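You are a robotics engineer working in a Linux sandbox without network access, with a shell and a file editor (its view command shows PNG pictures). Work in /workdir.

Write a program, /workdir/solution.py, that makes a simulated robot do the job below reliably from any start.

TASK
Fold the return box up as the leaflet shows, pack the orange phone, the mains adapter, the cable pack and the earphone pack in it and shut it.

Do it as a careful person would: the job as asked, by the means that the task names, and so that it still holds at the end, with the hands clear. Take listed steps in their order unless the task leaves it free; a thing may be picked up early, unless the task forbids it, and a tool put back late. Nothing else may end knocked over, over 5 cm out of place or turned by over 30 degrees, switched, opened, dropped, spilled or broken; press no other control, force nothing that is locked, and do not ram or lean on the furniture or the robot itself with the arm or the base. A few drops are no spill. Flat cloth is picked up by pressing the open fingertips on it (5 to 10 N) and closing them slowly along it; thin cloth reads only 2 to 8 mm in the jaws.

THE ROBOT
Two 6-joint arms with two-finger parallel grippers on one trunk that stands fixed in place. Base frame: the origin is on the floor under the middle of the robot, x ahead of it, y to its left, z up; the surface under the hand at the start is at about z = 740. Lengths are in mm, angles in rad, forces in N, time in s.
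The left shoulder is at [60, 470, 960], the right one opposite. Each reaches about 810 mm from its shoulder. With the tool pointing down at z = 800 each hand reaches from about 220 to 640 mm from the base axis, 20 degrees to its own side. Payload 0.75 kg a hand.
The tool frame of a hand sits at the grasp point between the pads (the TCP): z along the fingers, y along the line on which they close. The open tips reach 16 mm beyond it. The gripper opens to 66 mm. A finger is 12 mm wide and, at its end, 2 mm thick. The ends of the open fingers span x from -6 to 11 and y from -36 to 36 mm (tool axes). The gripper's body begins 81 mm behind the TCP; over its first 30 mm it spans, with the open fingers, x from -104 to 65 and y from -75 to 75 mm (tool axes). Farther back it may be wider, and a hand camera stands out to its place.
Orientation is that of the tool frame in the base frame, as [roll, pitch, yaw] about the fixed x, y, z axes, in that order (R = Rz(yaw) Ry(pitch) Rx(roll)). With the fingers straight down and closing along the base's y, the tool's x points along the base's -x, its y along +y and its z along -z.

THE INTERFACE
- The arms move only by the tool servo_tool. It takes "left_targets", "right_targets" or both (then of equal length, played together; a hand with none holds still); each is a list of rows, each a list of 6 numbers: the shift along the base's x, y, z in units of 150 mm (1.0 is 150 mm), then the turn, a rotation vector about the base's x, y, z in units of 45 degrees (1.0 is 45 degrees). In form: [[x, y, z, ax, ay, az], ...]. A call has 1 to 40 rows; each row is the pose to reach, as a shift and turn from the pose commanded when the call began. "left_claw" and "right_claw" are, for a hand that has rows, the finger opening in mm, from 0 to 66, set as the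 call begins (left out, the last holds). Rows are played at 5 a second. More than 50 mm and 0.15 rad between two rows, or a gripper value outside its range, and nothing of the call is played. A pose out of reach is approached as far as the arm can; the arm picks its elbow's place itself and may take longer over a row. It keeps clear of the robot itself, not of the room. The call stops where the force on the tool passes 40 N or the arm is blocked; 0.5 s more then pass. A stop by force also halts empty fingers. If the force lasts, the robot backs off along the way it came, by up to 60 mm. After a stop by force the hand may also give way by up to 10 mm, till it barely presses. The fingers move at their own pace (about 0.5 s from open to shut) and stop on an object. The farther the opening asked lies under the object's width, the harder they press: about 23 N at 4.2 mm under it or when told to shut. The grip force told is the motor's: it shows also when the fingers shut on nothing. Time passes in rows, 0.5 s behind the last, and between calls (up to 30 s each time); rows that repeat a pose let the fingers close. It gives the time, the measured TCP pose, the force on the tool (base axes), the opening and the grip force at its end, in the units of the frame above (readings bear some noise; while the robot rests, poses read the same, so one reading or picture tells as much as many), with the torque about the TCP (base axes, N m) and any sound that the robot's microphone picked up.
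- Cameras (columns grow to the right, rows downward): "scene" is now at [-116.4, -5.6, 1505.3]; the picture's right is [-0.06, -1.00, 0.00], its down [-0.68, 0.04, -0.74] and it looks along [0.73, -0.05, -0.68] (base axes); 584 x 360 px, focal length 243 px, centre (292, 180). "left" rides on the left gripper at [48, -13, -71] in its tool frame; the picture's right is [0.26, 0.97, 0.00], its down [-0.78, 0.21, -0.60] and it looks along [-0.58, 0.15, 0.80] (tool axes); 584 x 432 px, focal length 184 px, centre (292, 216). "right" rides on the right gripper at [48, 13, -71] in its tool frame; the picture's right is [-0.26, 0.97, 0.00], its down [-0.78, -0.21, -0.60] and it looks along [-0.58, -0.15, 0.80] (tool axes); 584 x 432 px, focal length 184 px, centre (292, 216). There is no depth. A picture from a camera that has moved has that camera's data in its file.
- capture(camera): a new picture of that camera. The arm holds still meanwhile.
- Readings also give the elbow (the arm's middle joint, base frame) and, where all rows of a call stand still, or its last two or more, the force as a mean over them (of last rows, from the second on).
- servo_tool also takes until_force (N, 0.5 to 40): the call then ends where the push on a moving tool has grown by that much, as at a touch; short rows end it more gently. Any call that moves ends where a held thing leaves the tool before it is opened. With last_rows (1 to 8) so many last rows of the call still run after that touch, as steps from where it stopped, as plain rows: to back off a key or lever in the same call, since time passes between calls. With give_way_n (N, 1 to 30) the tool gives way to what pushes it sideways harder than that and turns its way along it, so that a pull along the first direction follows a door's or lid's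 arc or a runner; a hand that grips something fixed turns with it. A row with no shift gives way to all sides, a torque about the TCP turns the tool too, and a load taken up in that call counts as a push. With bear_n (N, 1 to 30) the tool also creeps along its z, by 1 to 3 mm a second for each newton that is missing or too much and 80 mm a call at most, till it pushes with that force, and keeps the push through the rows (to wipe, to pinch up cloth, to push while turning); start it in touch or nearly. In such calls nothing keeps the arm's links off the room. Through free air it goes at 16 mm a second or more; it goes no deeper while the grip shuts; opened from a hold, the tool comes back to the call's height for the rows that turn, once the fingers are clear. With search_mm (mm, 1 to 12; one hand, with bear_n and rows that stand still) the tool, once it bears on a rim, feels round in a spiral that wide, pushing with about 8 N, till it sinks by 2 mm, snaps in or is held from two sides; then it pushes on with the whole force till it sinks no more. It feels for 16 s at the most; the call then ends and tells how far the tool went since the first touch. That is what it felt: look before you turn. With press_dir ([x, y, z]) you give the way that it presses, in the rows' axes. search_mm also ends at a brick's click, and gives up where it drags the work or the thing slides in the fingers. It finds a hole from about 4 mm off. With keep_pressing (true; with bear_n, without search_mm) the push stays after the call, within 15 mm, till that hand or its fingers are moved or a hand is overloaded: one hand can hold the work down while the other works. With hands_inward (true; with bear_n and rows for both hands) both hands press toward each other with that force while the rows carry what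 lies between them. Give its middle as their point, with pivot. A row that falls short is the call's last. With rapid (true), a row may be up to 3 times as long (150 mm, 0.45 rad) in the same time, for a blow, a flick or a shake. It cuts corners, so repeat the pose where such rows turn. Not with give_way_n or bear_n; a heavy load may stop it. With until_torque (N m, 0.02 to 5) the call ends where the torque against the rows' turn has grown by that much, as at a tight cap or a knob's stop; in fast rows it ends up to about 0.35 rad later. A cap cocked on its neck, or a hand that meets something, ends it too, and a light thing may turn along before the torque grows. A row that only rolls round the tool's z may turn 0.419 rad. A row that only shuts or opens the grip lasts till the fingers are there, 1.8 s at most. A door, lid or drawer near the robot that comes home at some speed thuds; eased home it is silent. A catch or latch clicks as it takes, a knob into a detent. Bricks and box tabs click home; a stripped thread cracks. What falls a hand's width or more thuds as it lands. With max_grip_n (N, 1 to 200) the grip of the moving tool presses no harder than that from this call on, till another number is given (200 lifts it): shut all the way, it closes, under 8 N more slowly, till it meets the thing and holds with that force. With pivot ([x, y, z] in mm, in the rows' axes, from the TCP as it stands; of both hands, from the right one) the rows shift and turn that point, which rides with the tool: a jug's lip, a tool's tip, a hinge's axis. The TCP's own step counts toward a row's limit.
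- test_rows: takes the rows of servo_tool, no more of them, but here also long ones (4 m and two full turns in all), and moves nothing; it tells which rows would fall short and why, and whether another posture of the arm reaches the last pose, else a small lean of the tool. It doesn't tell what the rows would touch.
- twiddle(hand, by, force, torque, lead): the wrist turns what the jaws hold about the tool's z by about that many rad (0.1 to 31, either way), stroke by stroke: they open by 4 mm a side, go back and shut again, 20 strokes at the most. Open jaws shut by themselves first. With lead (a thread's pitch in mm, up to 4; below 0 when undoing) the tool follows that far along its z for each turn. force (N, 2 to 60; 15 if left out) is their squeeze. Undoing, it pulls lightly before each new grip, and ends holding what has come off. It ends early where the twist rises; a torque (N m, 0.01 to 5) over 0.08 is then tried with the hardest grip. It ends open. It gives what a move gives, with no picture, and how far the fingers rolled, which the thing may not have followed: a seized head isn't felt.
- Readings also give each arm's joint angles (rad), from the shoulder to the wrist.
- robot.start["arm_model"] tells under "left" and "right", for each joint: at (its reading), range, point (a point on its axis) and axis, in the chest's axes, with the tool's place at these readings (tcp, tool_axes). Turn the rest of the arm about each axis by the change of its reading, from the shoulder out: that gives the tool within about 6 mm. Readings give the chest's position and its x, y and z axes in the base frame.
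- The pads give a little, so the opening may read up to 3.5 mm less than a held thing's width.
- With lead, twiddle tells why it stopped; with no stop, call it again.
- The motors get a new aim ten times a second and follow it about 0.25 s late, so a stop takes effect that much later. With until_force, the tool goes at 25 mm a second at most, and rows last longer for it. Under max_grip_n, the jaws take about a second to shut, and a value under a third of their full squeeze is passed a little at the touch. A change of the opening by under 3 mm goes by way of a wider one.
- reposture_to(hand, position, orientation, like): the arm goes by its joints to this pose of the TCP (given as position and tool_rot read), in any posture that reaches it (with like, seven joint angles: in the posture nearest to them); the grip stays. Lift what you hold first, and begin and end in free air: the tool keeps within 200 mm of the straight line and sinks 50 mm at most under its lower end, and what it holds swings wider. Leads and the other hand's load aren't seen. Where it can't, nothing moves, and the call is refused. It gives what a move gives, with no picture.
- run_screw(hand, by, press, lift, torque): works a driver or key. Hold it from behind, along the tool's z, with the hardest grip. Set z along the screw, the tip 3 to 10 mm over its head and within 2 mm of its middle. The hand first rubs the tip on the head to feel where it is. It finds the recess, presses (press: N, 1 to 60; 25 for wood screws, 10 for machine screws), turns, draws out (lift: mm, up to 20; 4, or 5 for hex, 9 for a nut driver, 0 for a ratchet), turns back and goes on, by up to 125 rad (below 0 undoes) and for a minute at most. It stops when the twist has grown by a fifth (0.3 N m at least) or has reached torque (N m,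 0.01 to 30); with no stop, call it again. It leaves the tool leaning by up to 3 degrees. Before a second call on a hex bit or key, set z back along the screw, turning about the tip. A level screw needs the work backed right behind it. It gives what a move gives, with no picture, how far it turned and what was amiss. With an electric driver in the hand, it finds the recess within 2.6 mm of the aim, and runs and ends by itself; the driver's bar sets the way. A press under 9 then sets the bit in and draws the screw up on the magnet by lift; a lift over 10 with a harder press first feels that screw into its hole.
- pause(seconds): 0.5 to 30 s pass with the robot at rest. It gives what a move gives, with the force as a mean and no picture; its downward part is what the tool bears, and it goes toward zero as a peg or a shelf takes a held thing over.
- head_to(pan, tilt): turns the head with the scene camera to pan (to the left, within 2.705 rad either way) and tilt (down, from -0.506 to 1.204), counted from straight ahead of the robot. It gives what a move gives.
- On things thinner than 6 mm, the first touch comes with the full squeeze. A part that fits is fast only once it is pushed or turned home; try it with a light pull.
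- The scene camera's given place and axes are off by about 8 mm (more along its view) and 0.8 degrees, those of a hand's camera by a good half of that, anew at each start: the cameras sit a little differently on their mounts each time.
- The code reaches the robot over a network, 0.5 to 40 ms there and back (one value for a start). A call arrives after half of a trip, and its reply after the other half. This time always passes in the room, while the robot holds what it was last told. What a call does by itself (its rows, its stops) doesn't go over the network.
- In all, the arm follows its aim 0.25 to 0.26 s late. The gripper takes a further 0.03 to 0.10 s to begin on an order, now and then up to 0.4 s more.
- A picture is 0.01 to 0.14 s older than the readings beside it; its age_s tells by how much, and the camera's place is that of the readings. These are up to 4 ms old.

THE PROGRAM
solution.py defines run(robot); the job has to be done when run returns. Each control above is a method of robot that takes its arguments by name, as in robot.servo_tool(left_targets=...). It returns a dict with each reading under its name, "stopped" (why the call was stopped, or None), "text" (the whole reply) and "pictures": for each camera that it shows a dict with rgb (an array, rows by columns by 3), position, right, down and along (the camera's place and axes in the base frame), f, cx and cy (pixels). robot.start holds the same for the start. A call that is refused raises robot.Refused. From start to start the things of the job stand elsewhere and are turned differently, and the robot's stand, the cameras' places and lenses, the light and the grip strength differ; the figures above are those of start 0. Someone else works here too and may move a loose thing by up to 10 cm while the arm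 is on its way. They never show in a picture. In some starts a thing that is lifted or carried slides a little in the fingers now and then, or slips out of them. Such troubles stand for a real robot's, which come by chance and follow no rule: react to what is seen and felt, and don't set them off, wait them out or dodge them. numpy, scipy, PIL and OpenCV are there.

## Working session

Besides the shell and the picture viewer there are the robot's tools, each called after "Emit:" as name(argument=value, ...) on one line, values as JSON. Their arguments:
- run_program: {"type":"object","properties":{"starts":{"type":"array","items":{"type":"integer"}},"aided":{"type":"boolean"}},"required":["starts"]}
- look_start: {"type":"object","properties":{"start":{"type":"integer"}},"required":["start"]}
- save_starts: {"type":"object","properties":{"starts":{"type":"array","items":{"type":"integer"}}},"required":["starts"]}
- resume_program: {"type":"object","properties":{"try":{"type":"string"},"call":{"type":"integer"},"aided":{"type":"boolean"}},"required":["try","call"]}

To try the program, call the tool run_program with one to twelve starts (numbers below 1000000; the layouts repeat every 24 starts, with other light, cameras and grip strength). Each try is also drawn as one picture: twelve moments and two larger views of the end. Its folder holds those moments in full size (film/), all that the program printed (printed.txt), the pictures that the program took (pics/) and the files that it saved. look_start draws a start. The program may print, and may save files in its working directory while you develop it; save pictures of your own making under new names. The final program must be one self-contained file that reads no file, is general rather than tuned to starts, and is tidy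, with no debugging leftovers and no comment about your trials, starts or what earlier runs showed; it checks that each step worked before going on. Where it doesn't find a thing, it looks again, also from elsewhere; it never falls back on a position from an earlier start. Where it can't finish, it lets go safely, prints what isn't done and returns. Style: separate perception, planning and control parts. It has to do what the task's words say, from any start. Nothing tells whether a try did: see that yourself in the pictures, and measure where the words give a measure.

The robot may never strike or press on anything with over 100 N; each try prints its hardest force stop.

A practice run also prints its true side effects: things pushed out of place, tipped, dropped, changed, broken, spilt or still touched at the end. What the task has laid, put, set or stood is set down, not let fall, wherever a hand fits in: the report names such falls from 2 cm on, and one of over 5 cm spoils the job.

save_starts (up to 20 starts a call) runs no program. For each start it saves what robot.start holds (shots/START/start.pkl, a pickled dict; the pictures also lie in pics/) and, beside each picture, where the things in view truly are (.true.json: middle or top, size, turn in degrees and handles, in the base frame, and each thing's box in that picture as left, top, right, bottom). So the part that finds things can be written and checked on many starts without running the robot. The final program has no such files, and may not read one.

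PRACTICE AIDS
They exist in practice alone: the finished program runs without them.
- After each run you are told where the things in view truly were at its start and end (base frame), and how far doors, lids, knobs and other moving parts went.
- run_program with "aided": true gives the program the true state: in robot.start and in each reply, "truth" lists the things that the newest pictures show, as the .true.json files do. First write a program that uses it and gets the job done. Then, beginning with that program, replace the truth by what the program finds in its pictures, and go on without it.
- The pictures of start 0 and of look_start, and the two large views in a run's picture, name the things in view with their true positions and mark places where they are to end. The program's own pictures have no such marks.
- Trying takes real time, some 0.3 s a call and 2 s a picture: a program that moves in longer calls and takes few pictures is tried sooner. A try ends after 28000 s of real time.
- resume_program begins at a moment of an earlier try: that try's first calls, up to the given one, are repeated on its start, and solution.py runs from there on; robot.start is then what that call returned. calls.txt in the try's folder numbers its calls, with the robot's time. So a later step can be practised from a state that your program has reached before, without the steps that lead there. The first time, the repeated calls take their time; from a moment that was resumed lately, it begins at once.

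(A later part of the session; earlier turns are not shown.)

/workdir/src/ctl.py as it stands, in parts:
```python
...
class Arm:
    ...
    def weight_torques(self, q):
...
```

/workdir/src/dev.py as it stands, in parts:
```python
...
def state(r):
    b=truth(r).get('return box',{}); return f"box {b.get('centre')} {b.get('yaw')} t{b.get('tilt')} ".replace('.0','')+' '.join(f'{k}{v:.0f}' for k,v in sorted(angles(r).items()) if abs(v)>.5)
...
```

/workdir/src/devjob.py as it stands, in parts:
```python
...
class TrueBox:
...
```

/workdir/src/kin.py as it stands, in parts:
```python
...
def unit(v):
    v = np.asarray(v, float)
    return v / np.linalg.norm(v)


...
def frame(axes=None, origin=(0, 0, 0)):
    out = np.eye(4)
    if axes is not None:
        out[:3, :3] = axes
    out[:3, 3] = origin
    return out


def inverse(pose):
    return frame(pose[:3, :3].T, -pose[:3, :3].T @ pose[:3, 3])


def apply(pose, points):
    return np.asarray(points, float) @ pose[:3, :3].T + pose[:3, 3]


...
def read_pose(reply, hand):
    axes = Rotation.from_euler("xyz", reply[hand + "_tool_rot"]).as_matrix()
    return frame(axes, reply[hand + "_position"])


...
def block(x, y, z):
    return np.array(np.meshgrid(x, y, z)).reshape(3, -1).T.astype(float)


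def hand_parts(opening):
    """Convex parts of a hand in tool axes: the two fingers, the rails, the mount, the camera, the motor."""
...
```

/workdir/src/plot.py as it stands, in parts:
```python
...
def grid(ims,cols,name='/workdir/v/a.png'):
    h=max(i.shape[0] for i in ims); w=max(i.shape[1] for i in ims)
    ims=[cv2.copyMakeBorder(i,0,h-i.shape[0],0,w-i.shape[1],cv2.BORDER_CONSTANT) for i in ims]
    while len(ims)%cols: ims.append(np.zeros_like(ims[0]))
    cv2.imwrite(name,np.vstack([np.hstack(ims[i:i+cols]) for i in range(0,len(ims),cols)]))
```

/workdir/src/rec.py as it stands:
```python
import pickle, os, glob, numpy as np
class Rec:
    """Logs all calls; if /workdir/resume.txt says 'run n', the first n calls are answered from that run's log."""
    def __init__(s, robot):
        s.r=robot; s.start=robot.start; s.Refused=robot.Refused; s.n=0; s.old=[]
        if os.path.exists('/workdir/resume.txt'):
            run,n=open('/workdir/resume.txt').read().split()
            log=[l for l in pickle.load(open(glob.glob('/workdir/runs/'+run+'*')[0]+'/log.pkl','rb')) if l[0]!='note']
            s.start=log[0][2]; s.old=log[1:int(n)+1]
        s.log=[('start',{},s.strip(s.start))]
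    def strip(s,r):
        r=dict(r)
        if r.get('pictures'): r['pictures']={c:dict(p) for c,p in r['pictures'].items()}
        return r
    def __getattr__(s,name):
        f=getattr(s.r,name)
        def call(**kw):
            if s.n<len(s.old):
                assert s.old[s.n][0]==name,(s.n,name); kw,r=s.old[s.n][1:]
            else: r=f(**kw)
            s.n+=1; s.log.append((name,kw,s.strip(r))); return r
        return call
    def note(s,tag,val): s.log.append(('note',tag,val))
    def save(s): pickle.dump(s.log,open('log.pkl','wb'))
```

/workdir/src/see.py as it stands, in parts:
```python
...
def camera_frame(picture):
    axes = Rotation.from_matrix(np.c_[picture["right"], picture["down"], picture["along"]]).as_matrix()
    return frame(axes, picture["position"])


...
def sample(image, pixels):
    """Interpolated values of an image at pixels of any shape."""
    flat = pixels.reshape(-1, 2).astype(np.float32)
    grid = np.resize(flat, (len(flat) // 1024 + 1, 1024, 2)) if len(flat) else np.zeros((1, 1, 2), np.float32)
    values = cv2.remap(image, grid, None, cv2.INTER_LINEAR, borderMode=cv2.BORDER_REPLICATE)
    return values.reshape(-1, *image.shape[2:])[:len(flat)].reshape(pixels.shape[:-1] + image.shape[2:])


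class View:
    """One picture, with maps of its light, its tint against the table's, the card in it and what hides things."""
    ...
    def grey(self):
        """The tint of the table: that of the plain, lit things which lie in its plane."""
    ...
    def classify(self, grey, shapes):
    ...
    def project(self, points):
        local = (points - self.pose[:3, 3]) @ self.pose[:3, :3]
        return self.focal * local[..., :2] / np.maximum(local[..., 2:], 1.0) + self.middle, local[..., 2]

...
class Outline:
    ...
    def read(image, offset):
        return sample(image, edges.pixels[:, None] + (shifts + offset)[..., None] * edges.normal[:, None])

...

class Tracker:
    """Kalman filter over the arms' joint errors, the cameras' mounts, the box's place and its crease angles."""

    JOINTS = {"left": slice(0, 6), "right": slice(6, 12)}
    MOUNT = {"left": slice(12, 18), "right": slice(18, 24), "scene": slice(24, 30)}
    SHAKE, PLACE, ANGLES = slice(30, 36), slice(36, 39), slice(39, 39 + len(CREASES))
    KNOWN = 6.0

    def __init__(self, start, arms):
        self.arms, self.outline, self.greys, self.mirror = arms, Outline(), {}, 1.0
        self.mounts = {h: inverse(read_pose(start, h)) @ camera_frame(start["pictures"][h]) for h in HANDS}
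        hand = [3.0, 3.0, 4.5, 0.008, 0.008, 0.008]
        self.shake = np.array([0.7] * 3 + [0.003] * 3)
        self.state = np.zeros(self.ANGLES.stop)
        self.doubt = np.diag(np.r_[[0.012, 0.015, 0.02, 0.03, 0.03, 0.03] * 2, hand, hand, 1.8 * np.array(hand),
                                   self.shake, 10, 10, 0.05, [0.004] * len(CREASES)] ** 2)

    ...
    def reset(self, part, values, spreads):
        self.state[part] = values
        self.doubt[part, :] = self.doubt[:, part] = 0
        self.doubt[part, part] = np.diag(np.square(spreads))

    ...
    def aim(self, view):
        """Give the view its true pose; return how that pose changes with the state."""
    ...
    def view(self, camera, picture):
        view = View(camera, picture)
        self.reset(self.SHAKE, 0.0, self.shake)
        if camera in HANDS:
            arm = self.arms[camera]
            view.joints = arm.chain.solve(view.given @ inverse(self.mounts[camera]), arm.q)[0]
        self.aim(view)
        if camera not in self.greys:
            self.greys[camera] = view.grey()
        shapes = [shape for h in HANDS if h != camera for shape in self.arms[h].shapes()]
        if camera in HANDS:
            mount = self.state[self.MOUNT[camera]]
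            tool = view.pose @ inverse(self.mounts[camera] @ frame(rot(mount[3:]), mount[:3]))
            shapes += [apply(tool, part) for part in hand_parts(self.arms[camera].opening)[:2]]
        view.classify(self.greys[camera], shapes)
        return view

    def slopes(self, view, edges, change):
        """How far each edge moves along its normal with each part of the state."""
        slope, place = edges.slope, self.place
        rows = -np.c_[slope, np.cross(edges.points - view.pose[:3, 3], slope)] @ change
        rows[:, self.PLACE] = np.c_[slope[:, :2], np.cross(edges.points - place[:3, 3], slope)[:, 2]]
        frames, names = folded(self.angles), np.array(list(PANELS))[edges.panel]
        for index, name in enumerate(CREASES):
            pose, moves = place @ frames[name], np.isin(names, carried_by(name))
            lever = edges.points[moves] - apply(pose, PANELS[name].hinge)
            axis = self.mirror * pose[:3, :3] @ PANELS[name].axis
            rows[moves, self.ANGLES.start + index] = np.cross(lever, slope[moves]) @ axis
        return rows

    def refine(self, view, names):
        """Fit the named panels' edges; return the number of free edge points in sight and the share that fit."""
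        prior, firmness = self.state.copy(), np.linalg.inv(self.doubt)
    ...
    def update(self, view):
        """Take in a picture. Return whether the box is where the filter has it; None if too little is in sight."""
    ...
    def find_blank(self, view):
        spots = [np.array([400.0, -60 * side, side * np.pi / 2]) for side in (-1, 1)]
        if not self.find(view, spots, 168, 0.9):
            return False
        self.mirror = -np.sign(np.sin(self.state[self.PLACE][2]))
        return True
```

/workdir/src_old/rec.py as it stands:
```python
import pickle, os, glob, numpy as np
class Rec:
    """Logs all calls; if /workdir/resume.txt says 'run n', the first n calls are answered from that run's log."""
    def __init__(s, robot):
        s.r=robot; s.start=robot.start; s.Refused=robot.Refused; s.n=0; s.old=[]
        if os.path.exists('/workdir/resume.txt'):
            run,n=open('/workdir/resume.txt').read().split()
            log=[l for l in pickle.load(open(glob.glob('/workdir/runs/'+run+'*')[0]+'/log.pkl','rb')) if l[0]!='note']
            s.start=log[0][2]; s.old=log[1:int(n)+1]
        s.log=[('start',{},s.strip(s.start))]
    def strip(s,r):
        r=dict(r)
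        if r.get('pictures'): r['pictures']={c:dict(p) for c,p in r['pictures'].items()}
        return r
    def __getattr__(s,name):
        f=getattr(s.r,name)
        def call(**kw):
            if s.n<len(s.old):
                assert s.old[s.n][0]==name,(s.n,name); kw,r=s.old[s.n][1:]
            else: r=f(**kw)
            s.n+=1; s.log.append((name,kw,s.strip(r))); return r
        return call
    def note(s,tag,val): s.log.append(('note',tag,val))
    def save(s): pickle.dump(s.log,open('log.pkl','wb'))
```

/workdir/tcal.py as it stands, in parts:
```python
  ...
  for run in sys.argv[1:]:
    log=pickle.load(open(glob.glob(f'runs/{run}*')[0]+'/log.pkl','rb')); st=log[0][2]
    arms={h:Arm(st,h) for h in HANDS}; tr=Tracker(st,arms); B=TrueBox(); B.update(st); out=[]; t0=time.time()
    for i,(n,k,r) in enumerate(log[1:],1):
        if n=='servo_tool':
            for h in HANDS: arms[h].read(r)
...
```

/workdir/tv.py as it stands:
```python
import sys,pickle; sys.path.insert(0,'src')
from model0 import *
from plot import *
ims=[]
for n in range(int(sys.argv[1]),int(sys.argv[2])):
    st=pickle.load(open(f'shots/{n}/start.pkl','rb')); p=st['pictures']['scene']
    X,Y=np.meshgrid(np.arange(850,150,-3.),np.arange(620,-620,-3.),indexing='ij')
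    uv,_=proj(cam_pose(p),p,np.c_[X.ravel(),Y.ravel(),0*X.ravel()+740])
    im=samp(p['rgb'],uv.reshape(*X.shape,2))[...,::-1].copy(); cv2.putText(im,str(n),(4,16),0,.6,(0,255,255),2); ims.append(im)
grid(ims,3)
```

View /workdir/v/a.png

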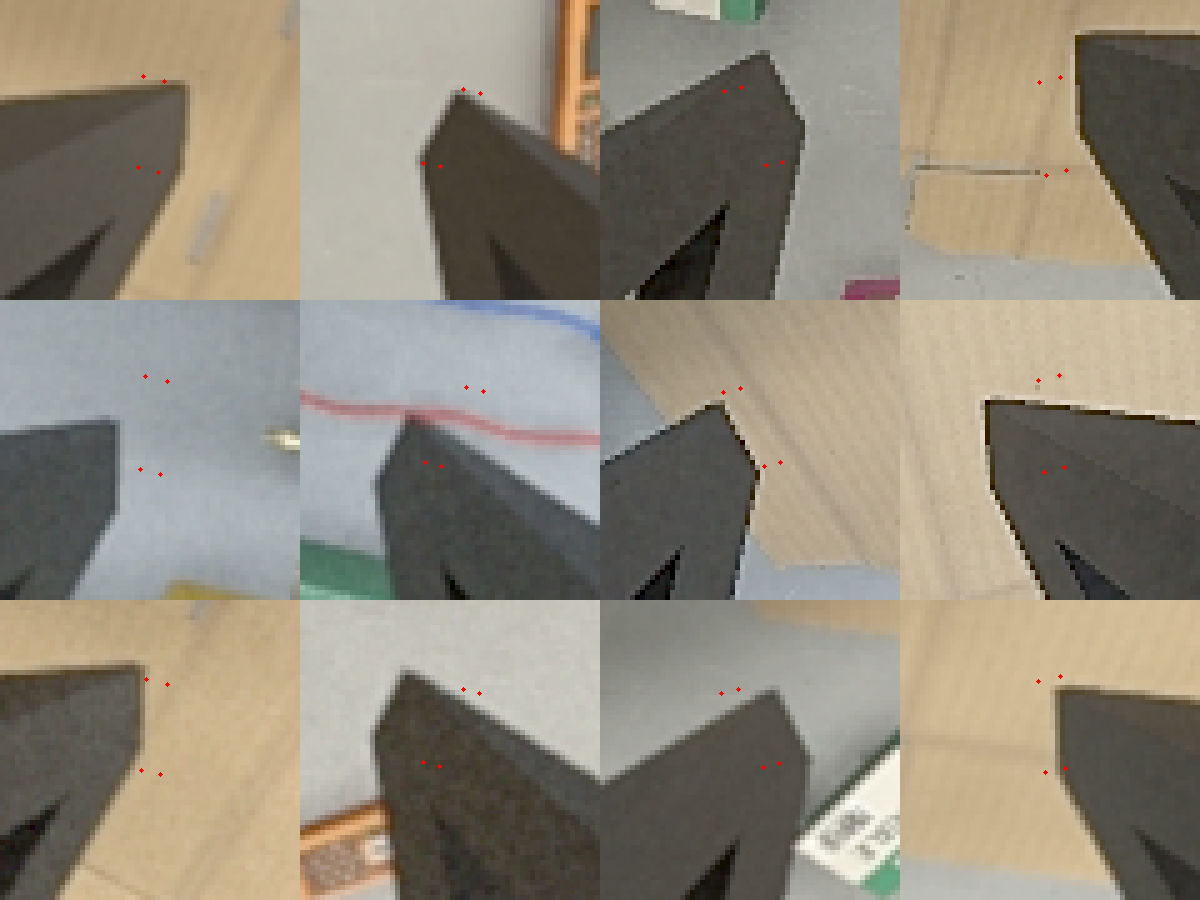

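```bash
cd /workdir && cat > tf.py <<'E'
import sys,pickle; sys.path.insert(0,'src')
from dev import *; from see import *; from plot import grid
from scipy.optimize import least_squares
np.set_printoptions(precision=2)
def model(m):
    x1,x0,yo,ax,ay,bx=m
    E=[((x1,33+yo,16),(x1+ax*30,33+yo+ay*30,-14)),((x1,33,16),(x0,33,16)),((x0,33,16),(x0+bx*30,33+.078*30,-14))]
    P=[];D=[]
    for s in(-1,1):
        for (a,b),ts in zip(E,(np.linspace(.08,.8,10),np.linspace(.25,.8,6),np.linspace(.1,.8,10))):
            a,b=np.array(a)*[1,s,1],np.array(b)*[1,s,1]
            for t in ts: P.append(a+(b-a)*t); D.append(unit(b-a))
    return np.array(P),np.array(D)
def pix(v,M,d,m):
    v.pose=M@frame(rot(d[3:]),d[:3]); P,D=model(m); p=v.project(P)[0]; t=v.project(P+D)[0]-p; t/=np.linalg.norm(t,axis=1)[:,None]
    n=np.c_[t[:,1],-t[:,0]]; inside=v.project(np.c_[0*P[:,0]+3,np.sign(P[:,1])*35,0*P[:,0]+6])[0]
    return p,n*np.sign(np.sum(n*(p-inside),1))[:,None]
m=np.array([9,-1,1.5,.18,.33,-.39]); V=[]
for n in range(24):
    st=pickle.load(open(f'shots/{n}/start.pkl','rb'))
    for h in HANDS:
        p=st['pictures'][h]; V.append([View(h,p),inverse(read_pose(st,h))@camera_frame(p),np.zeros(6),None])
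sig=np.array([3,3,4.5,.008,.008,.008])
def measure(v,M,d,m,wide):
    p,n=pix(v,M,d,m); g=np.exp(v.light)
    if wide:
        S=block(np.arange(-20,21),np.arange(-20,21),0)[:,:2]
        for part in (slice(0,26),slice(26,52)):
            sc=(np.tanh(3*(sample(v.light,p[part]+S[:,None]+2*n[part])-sample(v.light,p[part]+S[:,None]-2*n[part])))).sum(1); p[part]+=S[sc.argmax()]
    s=np.arange(-3,3.01,.25); G=sample(g,p[:,None]+(s+.7)[:,None]*n[:,None])-sample(g,p[:,None]+(s-.7)[:,None]*n[:,None])
    W=np.maximum(G-.6*G.max(1)[:,None],0); off=(W*s).sum(1)/(W.sum(1)+1e-9)
    return p+off[:,None]*n,(G.max(1)>15)*1.
def res(v,M,d,m,obs):
    p,n=pix(v,M,d,m); return np.r_[np.sum((p-obs[0])*n,1)*obs[1]/.4,d/sig]
for it in range(4):
    for e in V:
        e[3]=measure(*e[:3],m,it==0); e[2]=least_squares(lambda d:res(e[0],e[1],d,m,e[3]),e[2],x_scale=sig,loss='soft_l1',f_scale=2).x
    # joint linear step
    A=[];b=[]
    for e in V:
        r=res(*e[:3],m,e[3]); w=1/np.sqrt(1+(r/2)**2); w[-6:]=1
        Jd=np.array([(res(e[0],e[1],e[2]+1e-3*sig*k,m,e[3])-r)/1e-3 for k in np.eye(6)]).T*w[:,None]; Jm=np.array([(res(*e[:3],m+1e-3*k,e[3])-r)/1e-3 for k in np.eye(6)]).T*w[:,None]
        Q=np.eye(len(r))-Jd@np.linalg.pinv(Jd); A.append(Q@Jm); b.append(Q@(r*w))
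    A=np.vstack(A); b=np.concatenate(b); m=m-np.linalg.lstsq(A,b,rcond=None)[0]
    D=np.array([e[2] for e in V]); print(m,np.sqrt(np.diag(np.linalg.inv(A.T@A))),'rms',np.median([np.std(res(*e[:3],m,e[3])[:-6])*.4 for e in V]).round(2))
    for k in(0,1): print('  mean',D[k::2].mean(0)*[1,1,1,57,57,57],'sd',D[k::2].std(0)*[1,1,1,57,57,57])
print(np.sort([np.std(res(*e[:3],m,e[3])[:-6])*.4 for e in V]))
for n in(7,0,3,9,16,19): print(n,V[2*n][2][:3],V[2*n+1][2][:3])
E
python tf.py
```

```text
[ 9.02 -0.85  1.54  0.22  0.38 -0.32] [0.51 0.49 0.31 0.   0.01 0.  ] rms 1.35
  mean [-0.34  4.59 -0.27  2.59  0.34  0.19] sd [2.76 2.49 3.98 0.35 0.23 0.3 ]
  mean [ 0.24  5.4  -0.18  2.64 -0.2  -0.23] sd [2.44 2.17 4.36 0.44 0.2  0.26]
[ 9.09 -0.85  1.09  0.22  0.42 -0.32] [0.51 0.5  0.32 0.   0.01 0.  ] rms 0.14
  mean [ 0.34  0.74 -1.38  0.33  0.01 -0.14] sd [2.75 2.45 4.03 0.31 0.24 0.3 ]
  mean [-0.34  1.54 -1.32  0.36  0.07  0.1 ] sd [2.39 2.36 4.36 0.29 0.2  0.25]
[ 9.06 -0.85  1.4   0.22  0.39 -0.32] [0.51 0.49 0.33 0.   0.02 0.  ] rms 0.13
  mean [ 0.49 -0.22 -1.4  -0.24 -0.08 -0.19] sd [2.76 2.56 4.03 0.25 0.22 0.3 ]
  mean [-0.51  0.61 -1.34 -0.19  0.17  0.15] sd [2.42 2.45 4.36 0.25 0.19 0.26]
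[ 9.07 -0.85  1.37  0.22  0.39 -0.32] [0.51 0.49 0.32 0.   0.01 0.  ] rms 0.1
  mean [ 0.41  0.19 -1.38  0.01 -0.03 -0.17] sd [2.75 2.53 4.03 0.25 0.23 0.3 ]
  mean [-0.43  1.02 -1.32  0.06  0.13  0.13] sd [2.42 2.39 4.36 0.26 0.19 0.27]
[0.07 0.07 0.07 0.08 0.08 0.08 0.08 0.08 0.08 0.08 0.09 0.09 0.09 0.09 0.09 0.09 0.09 0.09 0.1  0.1  0.1  0.1  0.1  0.1  0.11 0.11 0.11 0.11 0.11 0.11 0.11 0.11 0.12 0.13 0.14 0.14 0.17 0.17 0.25
 0.25 0.27 0.35 0.38 0.4  0.41 0.42 0.44 0.51]
7 [-2.9  -1.36  8.21] [ 3.08 -0.83  1.96]
0 [-0.5   0.96 -5.18] [-2.79  3.53  0.92]
3 [-0.27  2.52 -3.01] [-2.68  2.26 -0.33]
9 [ 0.93 -1.11  2.89] [-4.54 -3.05 -2.47]
16 [ 2.81 -4.85  3.74] [-1.62  1.83  4.14]
19 [ 0.17  3.85 -6.24] [-4.    1.72 -0.25]
```

```bash
cd /workdir && python - <<'E'
s=open('src/see.py').read()
s=s.replace('''class Tracker:
''','''def finger_outline(sign):
    """Points on the rim of an open finger's end as its camera sees it, in tool axes, and the rim's direction."""
    rims = (((9.05, 34.4, 16), (15.6, 46.1, -14), 10), ((8, 33, 16), (0.2, 33, 16), 6),
            ((-0.85, 33, 16), (-10.45, 35.35, -14), 10))
    points = [a + np.subtract(b, a) * t for a, b, count in rims for t in np.linspace(0.1, 0.8, count)]
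    ways = [unit(np.subtract(b, a)) for a, b, count in rims for _ in range(count)]
    return np.array(points) * [1, sign, 1], np.array(ways) * [1, sign, 1]


def match_finger(view, tool, sign):
    """Rim points of one finger, their normals in the picture, and how far along those the rim truly lies."""
    points, ways = finger_outline(sign)
    points, ways = apply(tool, points), ways @ tool[:3, :3].T
    pixels = view.project(points)[0]
    normal = (view.project(points + ways)[0] - pixels)[:, ::-1] * [1, -1]
    inward = view.project(apply(tool, [3, 35 * sign, 6]))[0] - pixels
    normal *= (-np.sign(np.sum(normal * inward, 1)) / np.linalg.norm(normal, axis=1))[:, None]
    moves = block(np.arange(-20, 21), np.arange(-20, 21), 0)[:, None, :2]
    contrast = sample(view.light, pixels + moves + 2 * normal) - sample(view.light, pixels + moves - 2 * normal)
    move = moves[np.tanh(3 * contrast).sum(1).argmax(), 0]
    shifts = np.arange(-3, 3.01, 0.25)
    line = (pixels + move)[:, None] + shifts[:, None] * normal[:, None]
    rise = np.exp(sample(view.light, line + 0.7 * normal[:, None])) - np.exp(sample(view.light, line - 0.7 * normal[:, None]))
    weights = np.maximum(rise - 0.6 * rise.max(1)[:, None], 0) + 1e-9
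    clear = rise.max(1) > 15
    return points[clear], normal[clear], (normal @ move + weights @ shifts / weights.sum(1))[clear]


class Tracker:
''',1)
s=s.replace('''        if camera in HANDS:
            mount = self.state[self.MOUNT[camera]]
            tool = view.pose @ inverse(self.mounts[camera] @ frame(rot(mount[3:]), mount[:3]))
            shapes += [apply(tool, part) for part in hand_parts(self.arms[camera].opening)[:2]]
        view.classify(self.greys[camera], shapes)
        return view
''','''        if camera in HANDS:
            if self.finger_fits[camera] < 4 and self.arms[camera].opening > 65:
                self.fit_fingers(view)
            shapes += [apply(self.tool(view), part) for part in hand_parts(self.arms[camera].opening)[:2]]
        view.classify(self.greys[camera], shapes)
        return view

    def tool(self, view):
        """The pose of the tool that carries this view's camera."""
        mount = self.state[self.MOUNT[view.camera]]
        return view.pose @ inverse(self.mounts[view.camera] @ frame(rot(mount[3:]), mount[:3]))

    def fit_fingers(self, view):
        """The open fingertips show how the camera sits on its mount."""
        points, normal, shifts = (np.concatenate(part) for part in zip(*[match_finger(view, self.tool(view), s) for s in (-1, 1)]))
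        if len(points) < 48:
            return
        local = apply(inverse(view.pose), points)
        slope = np.c_[normal, -np.sum(normal * local[:, :2], 1) / local[:, 2]] * view.focal / local[:, 2:]
        rows = np.zeros((len(points), len(self.state)))
        rows[:, self.MOUNT[view.camera]] = -np.c_[slope, np.cross(local, slope)]
        gain = self.doubt @ rows.T @ np.linalg.inv(rows @ self.doubt @ rows.T + 1.2 ** 2 * np.eye(len(rows)))
        if np.std(rows @ gain @ shifts - shifts) < 0.45:
            self.state += gain @ shifts
            if self.finger_fits[view.camera]:
                self.doubt -= gain @ rows @ self.doubt
            self.finger_fits[view.camera] += 1
            self.aim(view)
''')
s=s.replace('''        hand = [3.0, 3.0, 4.5, 0.008, 0.008, 0.008]
''','''        self.finger_fits = {hand: 0 for hand in HANDS}
        hand = [2.7, 2.7, 4.3, 0.006, 0.006, 0.006]
''')
open('src/see.py','w').write(s)
E
sed -i "s/tr.state\[24:27\], {c:g.*$/tr.state[24:27],tr.finger_fits)/" tcal.py; python tcal.py 069_start7 069_start0 069_start3 069_start9 069_start16 069_start19
```

```text
069_start7 s227/0.97 l175/0.94 l144/0.97 l144/0.95 l137/0.96 l137/0.97 l19/0.95 l69/0.96 l62/0.98 l59/0.97 r104/0.98 r69/0.96 r82/0.95 r78/0.99 r110/0.96 r100/0.97 r106/0.92 r25/1.00 r82/1.00 3s
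   box err [-7.5  0.9] -0.27 L [ 0.3 -0.4  0.8 -0.7  0.2 -1.9] R [-1.3 -0.5  0.8  3.7  1.7 -3.8] mounts [-3.3 -1.3  8.1] [ 3.6 -0.9  2. ] [ 5.4 -0.4 -3.6] {'left': 4, 'right': 4}
069_start0 s224/0.83 l123/0.95 l127/0.72 l128/0.75 l123/0.72 l151/0.89 l71/0.97 l92/0.91 l19/0.95 l0/0.00! r119/0.79 r117/0.85 r107/0.84 r87/0.85 r128/0.91 r58/0.98 r80/0.90 r23/0.91 r0/0.00! 2s
   box err [-5.7 -2.7] -0.28 L [ 0.1 -0.1  0.   0.9  1.  -2. ] R [ 0.1 -0.2  0.6 -1.   1.  -2.2] mounts [-0.4  1.1 -5.3] [-2.1  3.8  0.8] [-2.8  7.3 -0.9] {'left': 4, 'right': 4}
069_start3 s229/0.79 l169/0.92 l136/0.92 l132/0.89 l124/0.90 l118/0.99 l15/1.00 l68/0.97 l24/0.96 l39/1.00 r107/0.79 r62/0.85 r65/0.82 r76/0.87 r93/0.94 r100/0.99 r124/0.90 r13/1.00! r19/1.00 3s
   box err [5.3 2.6] 0.59 L [-0.6  0.3 -0.5  0.3  0.5  2.9] R [ 1.   0.1 -0.3 -0.9 -2.5 -1. ] mounts [-0.5  2.4 -3.2] [-2.3  2.4 -0.3] [4.9 0.2 9.6] {'left': 4, 'right': 4}
069_start9 s228/0.98 l127/0.94 l104/0.93 l106/0.92 l87/0.95 l163/0.95 l94/0.94 l121/0.93 l16/1.00 l56/0.96 r135/0.96 r124/0.96 r132/0.96 r128/0.95 r180/0.94 r83/0.98 r115/0.91 r0/0.00! r70/0.96 3s
   box err [5.7 2.9] 0.23 L [ 1.   0.4 -0.1 -3.7 -1.5 -0.9] R [-0.1  0.2 -0.9  1.4 -1.1  0.8] mounts [ 0.7 -0.9  2.9] [-4.4 -3.  -2.4] [-1.3  3.   6.1] {'left': 4, 'right': 4}
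069_start16 s229/0.96 l174/0.98 l146/0.92 l151/0.93 l133/0.95 l174/0.97 l32/1.00 l70/0.94 l0/0.00! l0/0.00! r102/0.90 r85/0.92 r92/0.92 r88/0.94 r129/0.91 r106/0.98 r136/0.89 r43/0.95 r89/0.96 3s
   box err [-1.8  4.3] 0.75 L [-0.4  0.1 -0.2 -0.8  2.6 -0. ] R [ 1.6  0.1 -0.2 -2.2 -1.1 -1.9] mounts [ 2.2 -5.   3.7] [-1.1  1.9  4.1] [  1.5   5.3 -17.8] {'left': 4, 'right': 4}
069_start19 s219/0.65 l123/0.81 l84/0.96 l87/0.79 l95/0.92 l81/0.94 l54/1.00 l98/0.95 l0/0.00! l0/0.00! r113/0.94 r98/0.88 r94/0.85 r93/0.83 r70/0.90 r53/0.98 r90/0.92 r17/1.00 r17/1.00 2s
   box err [ 4.3 -0.2] -0.16 L [-0.1 -0.1 -0.   1.  -1.6 -0.7] R [ 0.   0.2 -0.6 -0.2 -0.2  0.6] mounts [ 0.3  3.9 -6.5] [-4.5  1.4 -0. ] [ 0.1 -1.2 11.4] {'left': 4, 'right': 4}
```

```bash
cd /workdir && cat > tcv.py <<'E'
from tcal import *
for run in sys.argv[1:]:
    log=pickle.load(open(glob.glob(f'runs/{run}*')[0]+'/log.pkl','rb')); st=log[0][2]
    arms={h:Arm(st,h) for h in HANDS}; tr=Tracker(st,arms); V=[]
    for i,(n,k,r) in enumerate(log[1:],1):
        if n=='servo_tool':
            for h in HANDS: arms[h].read(r)
        if n=='capture':
            c=k['camera']; v=tr.view(c,r['pictures'][c]); ok=tr.find_blank(v) if not V else tr.update(v); V.append(v)
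            for h in HANDS: arms[h].offsets=tr.state[tr.JOINTS[h]].copy()
    s0=tr.state.copy(); out=[]
    for v in V[1:]:
        tr.state=s0.copy(); tr.doubt=np.eye(len(s0))*1e-10; tr.reset(tr.SHAKE,0,[4,4,4,.02,.02,.02]); tr.aim(v); T0=tr.tool(v)
        f=tr.refine(v,list(PANELS))
        if f.count<50: continue
        T1=tr.tool(v); out.append(v.camera[0]+str((apply(T1,[4,0,16])-apply(T0,[4,0,16])).round(1)).replace('  ',' ')+f'{np.degrees(np.linalg.norm(tr.state[tr.SHAKE][3:])):.1f}')
    print(run,*out)
E
python tcv.py 069_start7 069_start0 069_start3 069_start9 069_start16 069_start19
```

```text
069_start7 l[-0.3 -0.  0.5]0.1 l[-0.  0.8 -0.5]0.2 l[-0.2 0.5 -0. ]0.1 l[-0.7 2. -0.2]0.2 l[-0.6 -1.  0.5]0.2 l[ 0. -0.3 -1.3]0.2 l[-0.7 -0.1 0.7]0.3 l[ 0.3 -0.4 0.4]0.2 r[-0.2 -1.  0.5]0.1 r[ 0.3 -2.1 0.5]0.1 r[ 0.2 -1.4 -0.3]0.2 r[ 0.7 -1.7 0.3]0.2 r[-0.2 0.4 -0.2]0.3 r[ 0.2 -0.1 -0.2]0.1 r[ 0.4 0.3 -0.6]0.2 r[ 0.2 1.1 -0.1]0.2
069_start0 l[ 0.7 -1.7 1. ]0.4 l[0.8 0.9 0.5]0.3 l[0.8 0.7 0.2]0.2 l[ 0.9 0.3 -0.3]0.2 l[-0.3 -0.2 -0.3]0.1 l[-0.5 -0.9 1. ]0.2 l[ 0.3 0.2 -0.7]0.2 r[-0.9 0.4 0.1]0.2 r[-0.8 -0.5 0.5]0.4 r[-0.8 0.1 0. ]0.2 r[-0.9 -1.9 0.5]0.3 r[-0.4 0.8 -0.9]0.5 r[ 0.7 -0.1 -1.4]0.2 r[ 0.6 -0.4 -0.4]0.4
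069_start3 l[-0.6 -0.2 0.6]0.3 l[-1.2 0.1 -0.2]0.1 l[-0.4 1.5 0.6]0.0 l[-0.7 1.5 0.3]0.2 l[ 0.1 -0.6 0.2]0.3 l[ 0.9 0.2 -0.7]0.2 r[-0.9 0.9 0.6]0.4 r[-0.1 0.3 0.3]0.2 r[-0.1 -0.2 -0.8]0.4 r[ 0.4 -1.6 0.5]0.1 r[-0.7 0.7 -0.6]0.3 r[-0.2 0.6 -0.3]0.1 r[-0. -0.9 -1.2]0.2
069_start9 l[-0.6 0.  0. ]0.1 l[ 0.4 1. -0.6]0.3 l[0.1 0.7 1.5]0.1 l[-0.2 1.3 -0.2]0.2 l[-0.3 -0.7 -1. ]0.4 l[-0.7 -0.8 -1.2]0.3 l[ 0.3 -0.3 -1.6]0.5 l[ 0.3 -1.4 0.2]0.3 r[-0.6 1.8 0. ]0.1 r[-0.1 -0.2 0.5]0.1 r[ 0.5 -1.3 0. ]0.2 r[-0.5 -0.7 0.8]0.2 r[ 0.3 0.1 -0.8]0.2 r[0.4 1.2 0. ]0.2 r[ 0.9 -0.3 -0.6]0.2 r[-1.7 0.6 0.4]0.3
069_start16 l[-0.6 -1.8 0.4]0.2 l[-0.6 -0.9 -0.2]0.2 l[-0.1 0.5 0.6]0.2 l[-0.  1.5 0.4]0.2 l[ 1.  0.1 -0.7]0.5 l[-0.2 1.1 0.2]0.4 r[-0.1 1.3 0.2]0.4 r[ 0.3 0.9 -0.4]0.1 r[0.8 1.1 0.4]0.2 r[ 0.5 -0.8 0.3]0.2 r[-1.  1. -1.3]0.2 r[-0.5 0.5 -0. ]0.1 r[-0. -0.7 -1.8]0.4 r[-0.6 2.5 -2.6]0.8
069_start19 l[-0. -0.1 -0.6]0.1 l[-0.5 0.7 0.1]0.3 l[ 0.3 1.4 -1.3]0.3 l[-0.  1.3 0.6]0.2 l[-0.1 -1.1 0.6]0.1 l[-0.2 -0.8 0.2]0.3 l[ 0.4 -1.5 0.7]0.4 r[ 0.1 -0.2 -0.7]0.2 r[-1.5 0.1 0.8]0.0 r[ 0.5 -0.3 0.7]0.4 r[-0.7 -1.4 1.5]0.3 r[ 0.9 0.7 -0.2]0.1 r[ 1.1 0.5 -1.2]0.3 r[ 0.7 0.2 -0. ]0.1
```

```bash
cd /workdir && cat > tflex.py <<'E'
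from tcal import *
# extra global terms appended to the state: flex per joint torque, backlash by torque sign, by motion direction
np.set_printoptions(precision=2)
class T2(Tracker):
    def __init__(s,st,arms,mode):
        super().__init__(st,arms); n=len(s.state); s.mode=mode; s.X=slice(n,n+len(mode)*6)
        s.state=np.r_[s.state,np.zeros(6*len(mode))]; D=np.eye(len(s.state)); D[:n,:n]=s.doubt
        D[n:,n:]=np.diag(np.concatenate([{'f':[1e-6,.003,.004,.02,.02,1e-6],'s':[1e-6]*3+[.01,1e-6,1e-6],'m':[.004]*6}[m] for m in mode] or [[]])**2); s.doubt=D
    def aim(s,v):
        if v.camera not in HANDS or not s.mode: return super().aim(v)
        if not hasattr(v,'j0'):
            v.j0=v.joints; tau=s.arms[v.camera].weight_torques(v.j0)[0]; v.B=np.hstack([np.diag({'f':tau,'s':np.tanh(tau/.05),'m':s.way[v.camera]}[m]) for m in s.mode])
        v.joints=v.j0+v.B@s.state[s.X]; ch=super().aim(v); ch[:,s.X]=ch[:,s.JOINTS[v.camera]]@v.B; return ch
for mode in ('','f','m','fm','fs'):
  print('mode',mode); R=[]
  for run in sys.argv[1:]:
    log=pickle.load(open(glob.glob(f'runs/{run}*')[0]+'/log.pkl','rb')); st=log[0][2]; B=TrueBox(); B.update(st)
    arms={h:Arm(st,h) for h in HANDS}; tr=T2(st,arms,mode); V=[]; tr.way={h:np.zeros(6) for h in HANDS}
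    for i,(n,k,r) in enumerate(log[1:],1):
        if n=='servo_tool':
            for h in HANDS: q=arms[h].q; arms[h].read(r); tr.way[h]=np.clip(tr.way[h]+(arms[h].q-q)/.01,-1,1)
        if n=='capture':
            c=k['camera']; v=tr.view(c,r['pictures'][c]); ok=tr.find_blank(v) if not V else tr.update(v); V.append(v)
    s0=tr.state.copy(); print('  ',run[4:],(tr.place-B.place)[:2,3],s0[tr.X]*1e3)
    for v in V[1:]:
        tr.state=s0.copy(); tr.doubt=np.eye(len(s0))*1e-10; tr.reset(tr.SHAKE,0,[4,4,4,.02,.02,.02]); tr.aim(v); T0=tr.tool(v)
        f=tr.refine(v,list(PANELS))
        if f.count>=50: R.append(apply(tr.tool(v),[4,0,16])-apply(T0,[4,0,16]))
  print('  rms',np.sqrt(np.mean(np.square(R),0)))
E
python tflex.py 069_start7 069_start0 069_start3 069_start9 069_start16 069_start19
```

```text
mode 
   start7 [-7.53  0.9 ] []
   start0 [-5.71 -2.71] []
   start3 [5.27 2.59] []
   start9 [5.71 2.94] []
   start16 [-1.85  4.26] []
   start19 [ 4.32 -0.21] []
  rms [0.59 0.98 0.73]
mode f
   start7 [-7.98  0.94] [ 0.   -0.37  2.54  5.95  6.27 -0.  ]
   start0 [-5.79 -2.66] [ 0.   -0.6   0.31  1.06 -4.13 -0.  ]
   start3 [5.25 2.46] [ 0.    0.15 -1.03  2.75 -1.24 -0.  ]
   start9 [5.62 2.83] [ 0.   -0.5   0.16  4.66 -0.38  0.  ]
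   start16 [-1.64  4.43] [  0.    -0.68  -1.16   1.51 -10.23   0.  ]
   start19 [ 3.96 -0.1 ] [ 0.    0.45  1.11 -1.11  0.74 -0.  ]
  rms [0.59 0.96 0.65]
mode m
   start7 [-7.64  0.89] [-0.14 -0.31 -0.4  -0.67 -0.15 -0.73]
   start0 [-5.12 -2.83] [-0.04 -0.14  0.04  0.88 -0.28 -0.01]
   start3 [5.45 2.56] [ 0.21  0.14  0.32  0.17  0.18 -0.64]
   start9 [6.   3.12] [ 0.55  0.05  0.66  0.12  0.51 -0.48]
   start16 [-1.26  4.46] [ 0.22 -0.03  0.55  0.93  0.33  0.11]
   start19 [ 3.52 -0.86] [ 0.99  1.56  0.88 -0.43  0.92 -0.75]
  rms [0.58 0.96 0.68]
mode fm
   start7 [-8.17  0.99] [ 0.   -0.43  2.3   7.69  8.89 -0.   -0.15 -0.37 -0.46 -0.66  0.18 -1.08]
   start0 [-5.29 -2.79] [ 0.   -0.7  -0.11  3.42 -6.74  0.   -0.11 -0.06 -0.18  1.15 -0.57 -0.16]
   start3 [5.56 2.46] [ 0.    0.15 -0.72  5.35 -1.72  0.    0.17  0.08  0.28  0.55  0.06 -0.7 ]
   start9 [5.67 3.03] [ 0.   -0.45  0.47  6.44 -0.68  0.    0.43  0.13  0.47  0.37  0.47 -0.79]
   start16 [-1.23  4.68] [  0.    -0.63  -1.     2.97 -12.35   0.     0.06   0.18   0.42   1.2   -0.02   0.1 ]
   start19 [ 3.27 -0.93] [ 0.   -0.21  1.34 -0.84  4.39 -0.    1.12  1.69  1.05 -0.8   1.24 -0.78]
  rms [0.59 0.94 0.63]
mode fs
   start7 [-7.96  0.95] [ 0.   -0.34  2.43  3.68  6.49 -0.    0.   -0.    0.    0.75 -0.   -0.  ]
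   start0 [-5.76 -2.69] [ 0.   -0.59  0.31  0.34 -3.98 -0.    0.    0.    0.    0.23 -0.   -0.  ]
   start3 [5.26 2.54] [ 0.    0.16 -1.09  4.08 -0.92 -0.    0.    0.   -0.   -0.38  0.   -0.  ]
   start9 [5.6  2.82] [ 0.   -0.49  0.09  2.53 -0.25  0.    0.    0.   -0.    0.63 -0.    0.  ]
   start16 [-1.61  4.46] [  0.    -0.68  -1.13   1.51 -10.17   0.     0.     0.     0.     0.02   0.     0.  ]
   start19 [ 3.94 -0.11] [ 0.    0.56  1.02 -4.43  1.26 -0.    0.   -0.   -0.    0.93  0.   -0.  ]
  rms [0.59 0.96 0.65]
```

```bash
cd /workdir && python tv.py 0 12 && python - <<'E'
import json
for n in range(24):
    T={t['name']:t for t in json.load(open(f'shots/{n}/pics/000_scene.true.json'))['things']}
    for c in('left','right'):
        T.update({t['name']:t for t in json.load(open(f'shots/{n}/pics/000_{c}.true.json'))['things']})
    print(n,*[f"{k[:3]}({t['centre'][0]:.0f},{t['centre'][1]:.0f},{t['yaw']:.0f})" for k in('return box','orange phone','mains adapter','cable pack','earphone pack') for t in [T.get(k)] if t])
print({k for k in T if 'return' not in k})
E
```

```text
0 ret(408,26,165) ora(404,377,114) mai(635,276,11) cab(383,-351,-24) ear(629,-350,174)
1 ret(438,-87,-173) ora(667,241,-141) mai(539,178,-147) cab(467,-457,149) ear(649,-421,-70)
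2 ret(424,-20,157) ora(545,337,39) mai(375,270,134) cab(552,-274,-57) ear(559,-388,101)
3 ret(344,-84,-160) ora(356,212,-154) mai(561,155,-75) cab(587,-398,88) ear(478,-458,-9)
4 ret(424,-19,152) ora(578,271,-153) mai(377,377,133) cab(654,-306,-124) ear(296,-370,92)
5 ret(401,-59,153) ora(586,188,176) mai(451,285,-139) cab(618,-329,174) ear(430,-397,14)
6 ret(398,-26,178) ora(581,311,4) mai(299,193,176) cab(422,-422,96) ear(636,-383,-23)
7 ret(410,-88,-159) ora(437,151,80) mai(333,254,-54) cab(516,-447,45) ear(283,-414,114)
8 ret(417,-26,156) ora(483,309,153) mai(345,265,-108) cab(506,-360,-95) ear(560,-199,89)
9 ret(463,-105,2) ora(497,301,38) mai(315,342,132) cab(650,-376,33) ear(321,-376,-45)
10 ret(422,-56,148) ora(400,316,-131) mai(358,210,126) cab(611,-361,70) ear(437,-398,167)
11 ret(390,17,173) ora(579,305,-56) mai(341,317,19) cab(651,-335,-58) ear(342,-376,55)
12 ret(412,15,176) ora(540,376,36) mai(314,347,-36) cab(347,-368,95) ear(602,-343,-130)
13 ret(395,4,150) ora(442,344,-173) mai(312,338,-124) cab(646,-347,-104) ear(334,-354,-83)
14 ret(466,14,176) ora(505,328,-56) mai(366,284,-82) cab(621,-261,-107) ear(500,-359,30)
15 ret(398,-25,9) ora(464,307,-92) mai(344,356,96) cab(437,-404,-6) ear(316,-311,17)
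16 ret(431,-62,-168) ora(480,218,98) mai(717,221,128) cab(409,-435,-44) ear(313,-386,146)
17 ret(438,-52,-179) ora(459,386,0) mai(450,195,27) cab(666,-358,-104) ear(326,-403,-54)
18 ret(423,3,168) ora(430,389,111) mai(307,276,-128) cab(585,-371,100) ear(308,-388,-4)
19 ret(325,61,173) ora(591,261,-160) mai(424,353,-64) cab(494,-326,-177) ear(362,-357,-104)
20 ret(442,39,161) ora(564,306,86) mai(460,331,-27) cab(509,-316,-73) ear(332,-357,-121)
21 ret(417,4,179) ora(276,238,0) mai(376,264,45) cab(525,-358,-6) ear(333,-378,145)
22 ret(428,-48,-150) ora(551,345,-51) mai(338,221,114) cab(332,-282,-179) ear(309,-377,-141)
23 ret(398,44,-154) ora(528,344,114) mai(370,308,7) cab(354,-345,136) ear(519,-359,80)
{'mains adapter', 'cable pack', 'earphone pack', 'orange phone'}
```

View /workdir/v/a.png

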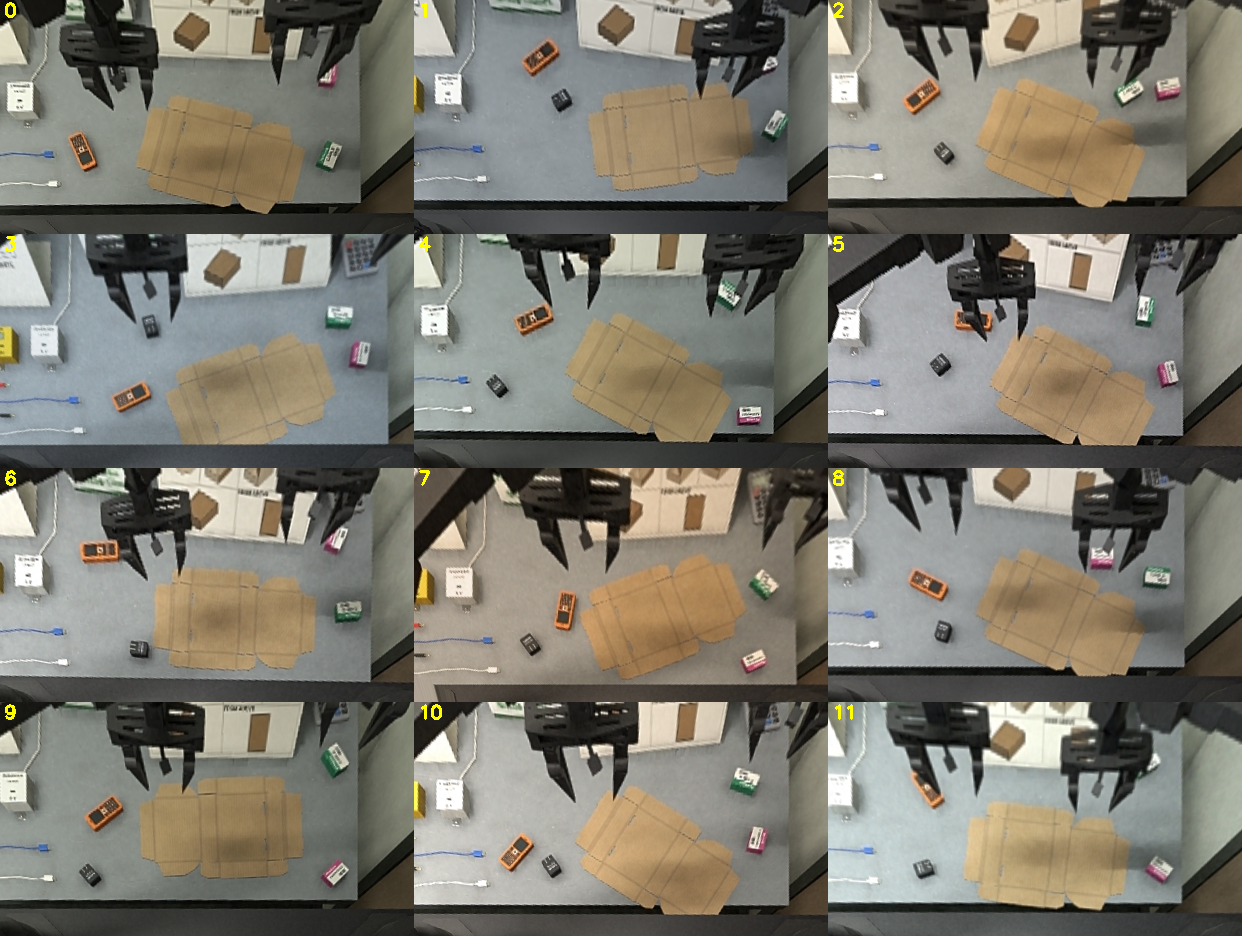

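```bash
cd /workdir && cat > ti0.py <<'E'
from tcal import *
ims=[];sm=[]
for run in ('069_start7','069_start0','069_start3','069_start9','069_start16','069_start19'):
    log=pickle.load(open(glob.glob(f'runs/{run}*')[0]+'/log.pkl','rb'))
    caps=[(k['camera'],r) for n,k,r in log if n=='capture']; B=TrueBox(); B.update(log[0][2]); B.update(caps[0][1])
    for name in ('orange phone','mains adapter','cable pack','earphone pack'):
        if name not in B.items: continue
        c=np.array(B.items[name]['centre']); best=None
        for cam,r in caps[1:]:
            v=View(cam,r['pictures'][cam]); p,d=v.project(c)
            if (p>[90,90]).all() and (p<[490,260]).all() and d>20 and (best is None or d<best[0]): best=(d,p,r['pictures'][cam]['rgb'])
        v=View('scene',caps[0][1]['pictures']['scene']); q=v.project(c)[0].astype(int)
        a=cv2.resize(caps[0][1]['pictures']['scene']['rgb'][q[1]-20:q[1]+20,q[0]-18:q[0]+18,::-1],(140,160),interpolation=cv2.INTER_NEAREST)
        if best: p=best[1].astype(int); b=best[2][p[1]-80:p[1]+80,p[0]-80:p[0]+80,::-1]
        else: b=np.zeros((160,160,3),'u1')
        ims.append(np.hstack([a,b]))
grid(ims,4)
for r in ('061','068'):
    log=pickle.load(open(glob.glob(f'runs/{r}*')[0]+'/log.pkl','rb'))
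    for n,k,x in log:
        if isinstance(x,dict) and 'heard' in x.get('text',''): print(r,[l for l in x['text'].split('\n') if 'heard' in l], [k for k in x if 'left' not in k and 'right' not in k])
E
python ti0.py
```

```text
061 ['heard: click, click'] ['stopped', 'text', 'clock', 'chest position', 'chest axes', 'head pan, tilt', 'heard', 'truth', 'pictures']
```

View /workdir/v/a.png

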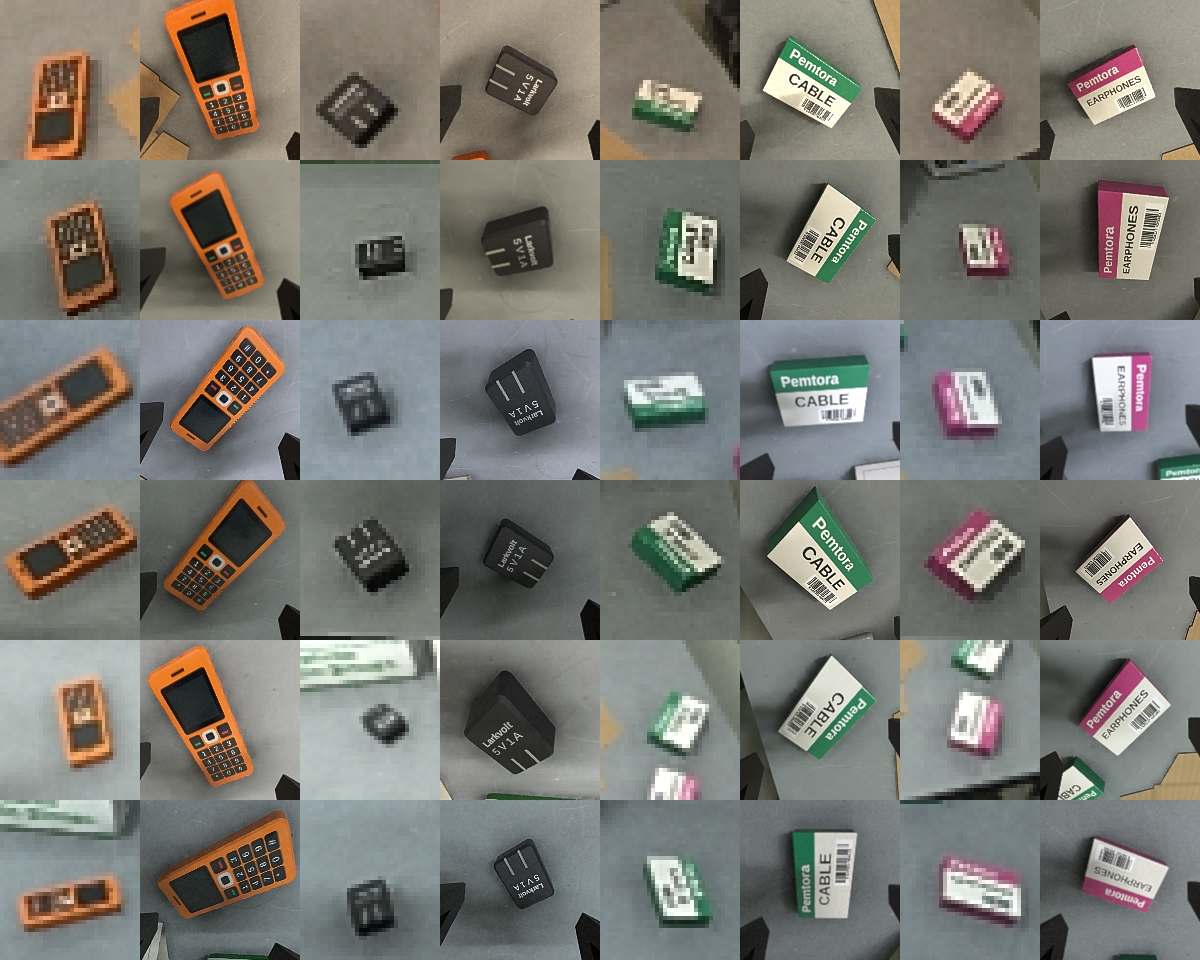

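```bash
cd /workdir && cat > ti1.py <<'E'
from tcal import *
import json
np.set_printoptions(precision=2)
S={}
for n in range(24):
    st=pickle.load(open(f'shots/{n}/start.pkl','rb')); T={t['name']:t for t in json.load(open(f'shots/{n}/pics/000_scene.true.json'))['things']}
    v=View('scene',st['pictures']['scene']); g=v.grey(); t=v.tint-g
    pl=v.project(block(np.arange(280,680,8),np.arange(-420,420,8),740))[0]; L=sample(v.light,pl); tt=sample(t,pl); L0=np.median(L[(np.abs(tt[:,0])<.06)&(L>4.3)])
    card=np.percentile(tt[(tt[:,0]>.3)&(tt[:,0]<1.),0],[50,90])
    row=[f'{n} f{v.focal:.0f} L{np.exp(L0):.0f} card{card}']
    for k in ('orange phone','mains adapter','cable pack','earphone pack'):
        if k not in T: continue
        S.setdefault(k,set()).add(tuple(T[k]['size'])); l,u,r,b=T[k]['box']; P=t[u:b,l:r].reshape(-1,2); Q=v.light[u:b,l:r].ravel()-L0
        f={'o':P[:,0],'m':-Q,'c':P[:,1]-P[:,0]/2,'e':P[:,0]/2-P[:,1]}[k[0]]
        row.append(k[0]+str(np.percentile(f,[75,90]))+(f'w{np.percentile(Q,90):.2f}' if k[0] in 'ce' else ''))
    if n%2==0: print(*row)
print(S)
E
python ti1.py
```

```text
0 f243 L130 card[0.49 0.51] o[0.74 0.88] m[0.94 1.25] c[0.21 0.32]w0.21 e[0.29 0.38]w0.26
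2 f260 L158 card[0.49 0.52] o[0.64 0.89] m[0.66 0.97] c[0.08 0.17]w0.31 e[0.25 0.46]w0.22
4 f233 L151 card[0.49 0.51] o[0.75 0.93] m[0.69 1.1 ] c[0.13 0.25]w0.21 e[0.33 0.52]w0.31
6 f223 L160 card[0.48 0.51] o[0.8  0.92] m[0.99 1.38] c[0.22 0.37]w-0.09 e[0.26 0.39]w0.30
8 f245 L156 card[0.49 0.51] o[0.68 0.89] m[0.69 1.09] c[0.13 0.21]w0.24 e[0.3  0.53]w0.30
10 f269 L175 card[0.48 0.51] o[0.55 0.78] m[0.73 1.06] c[0.28 0.46]w0.26 e[0.26 0.42]w0.18
12 f270 L141 card[0.49 0.51] o[0.69 0.97] m[0.63 0.95] c[0.21 0.4 ]w-0.01 e[0.21 0.34]w0.25
14 f232 L135 card[0.49 0.51] o[0.65 0.85] m[0.75 1.17] c[0.15 0.24]w0.33 e[0.26 0.46]w0.24Traceback (most recent call last):
  File "/workdir/ti1.py", line 13, in <module>
    S.setdefault(k,set()).add(tuple(T[k]['size'])); l,u,r,b=T[k]['box']; P=t[u:b,l:r].reshape(-1,2); Q=v.light[u:b,l:r].ravel()-L0
                                                            ~~~~^^^^^^^
KeyError: 'box'
```

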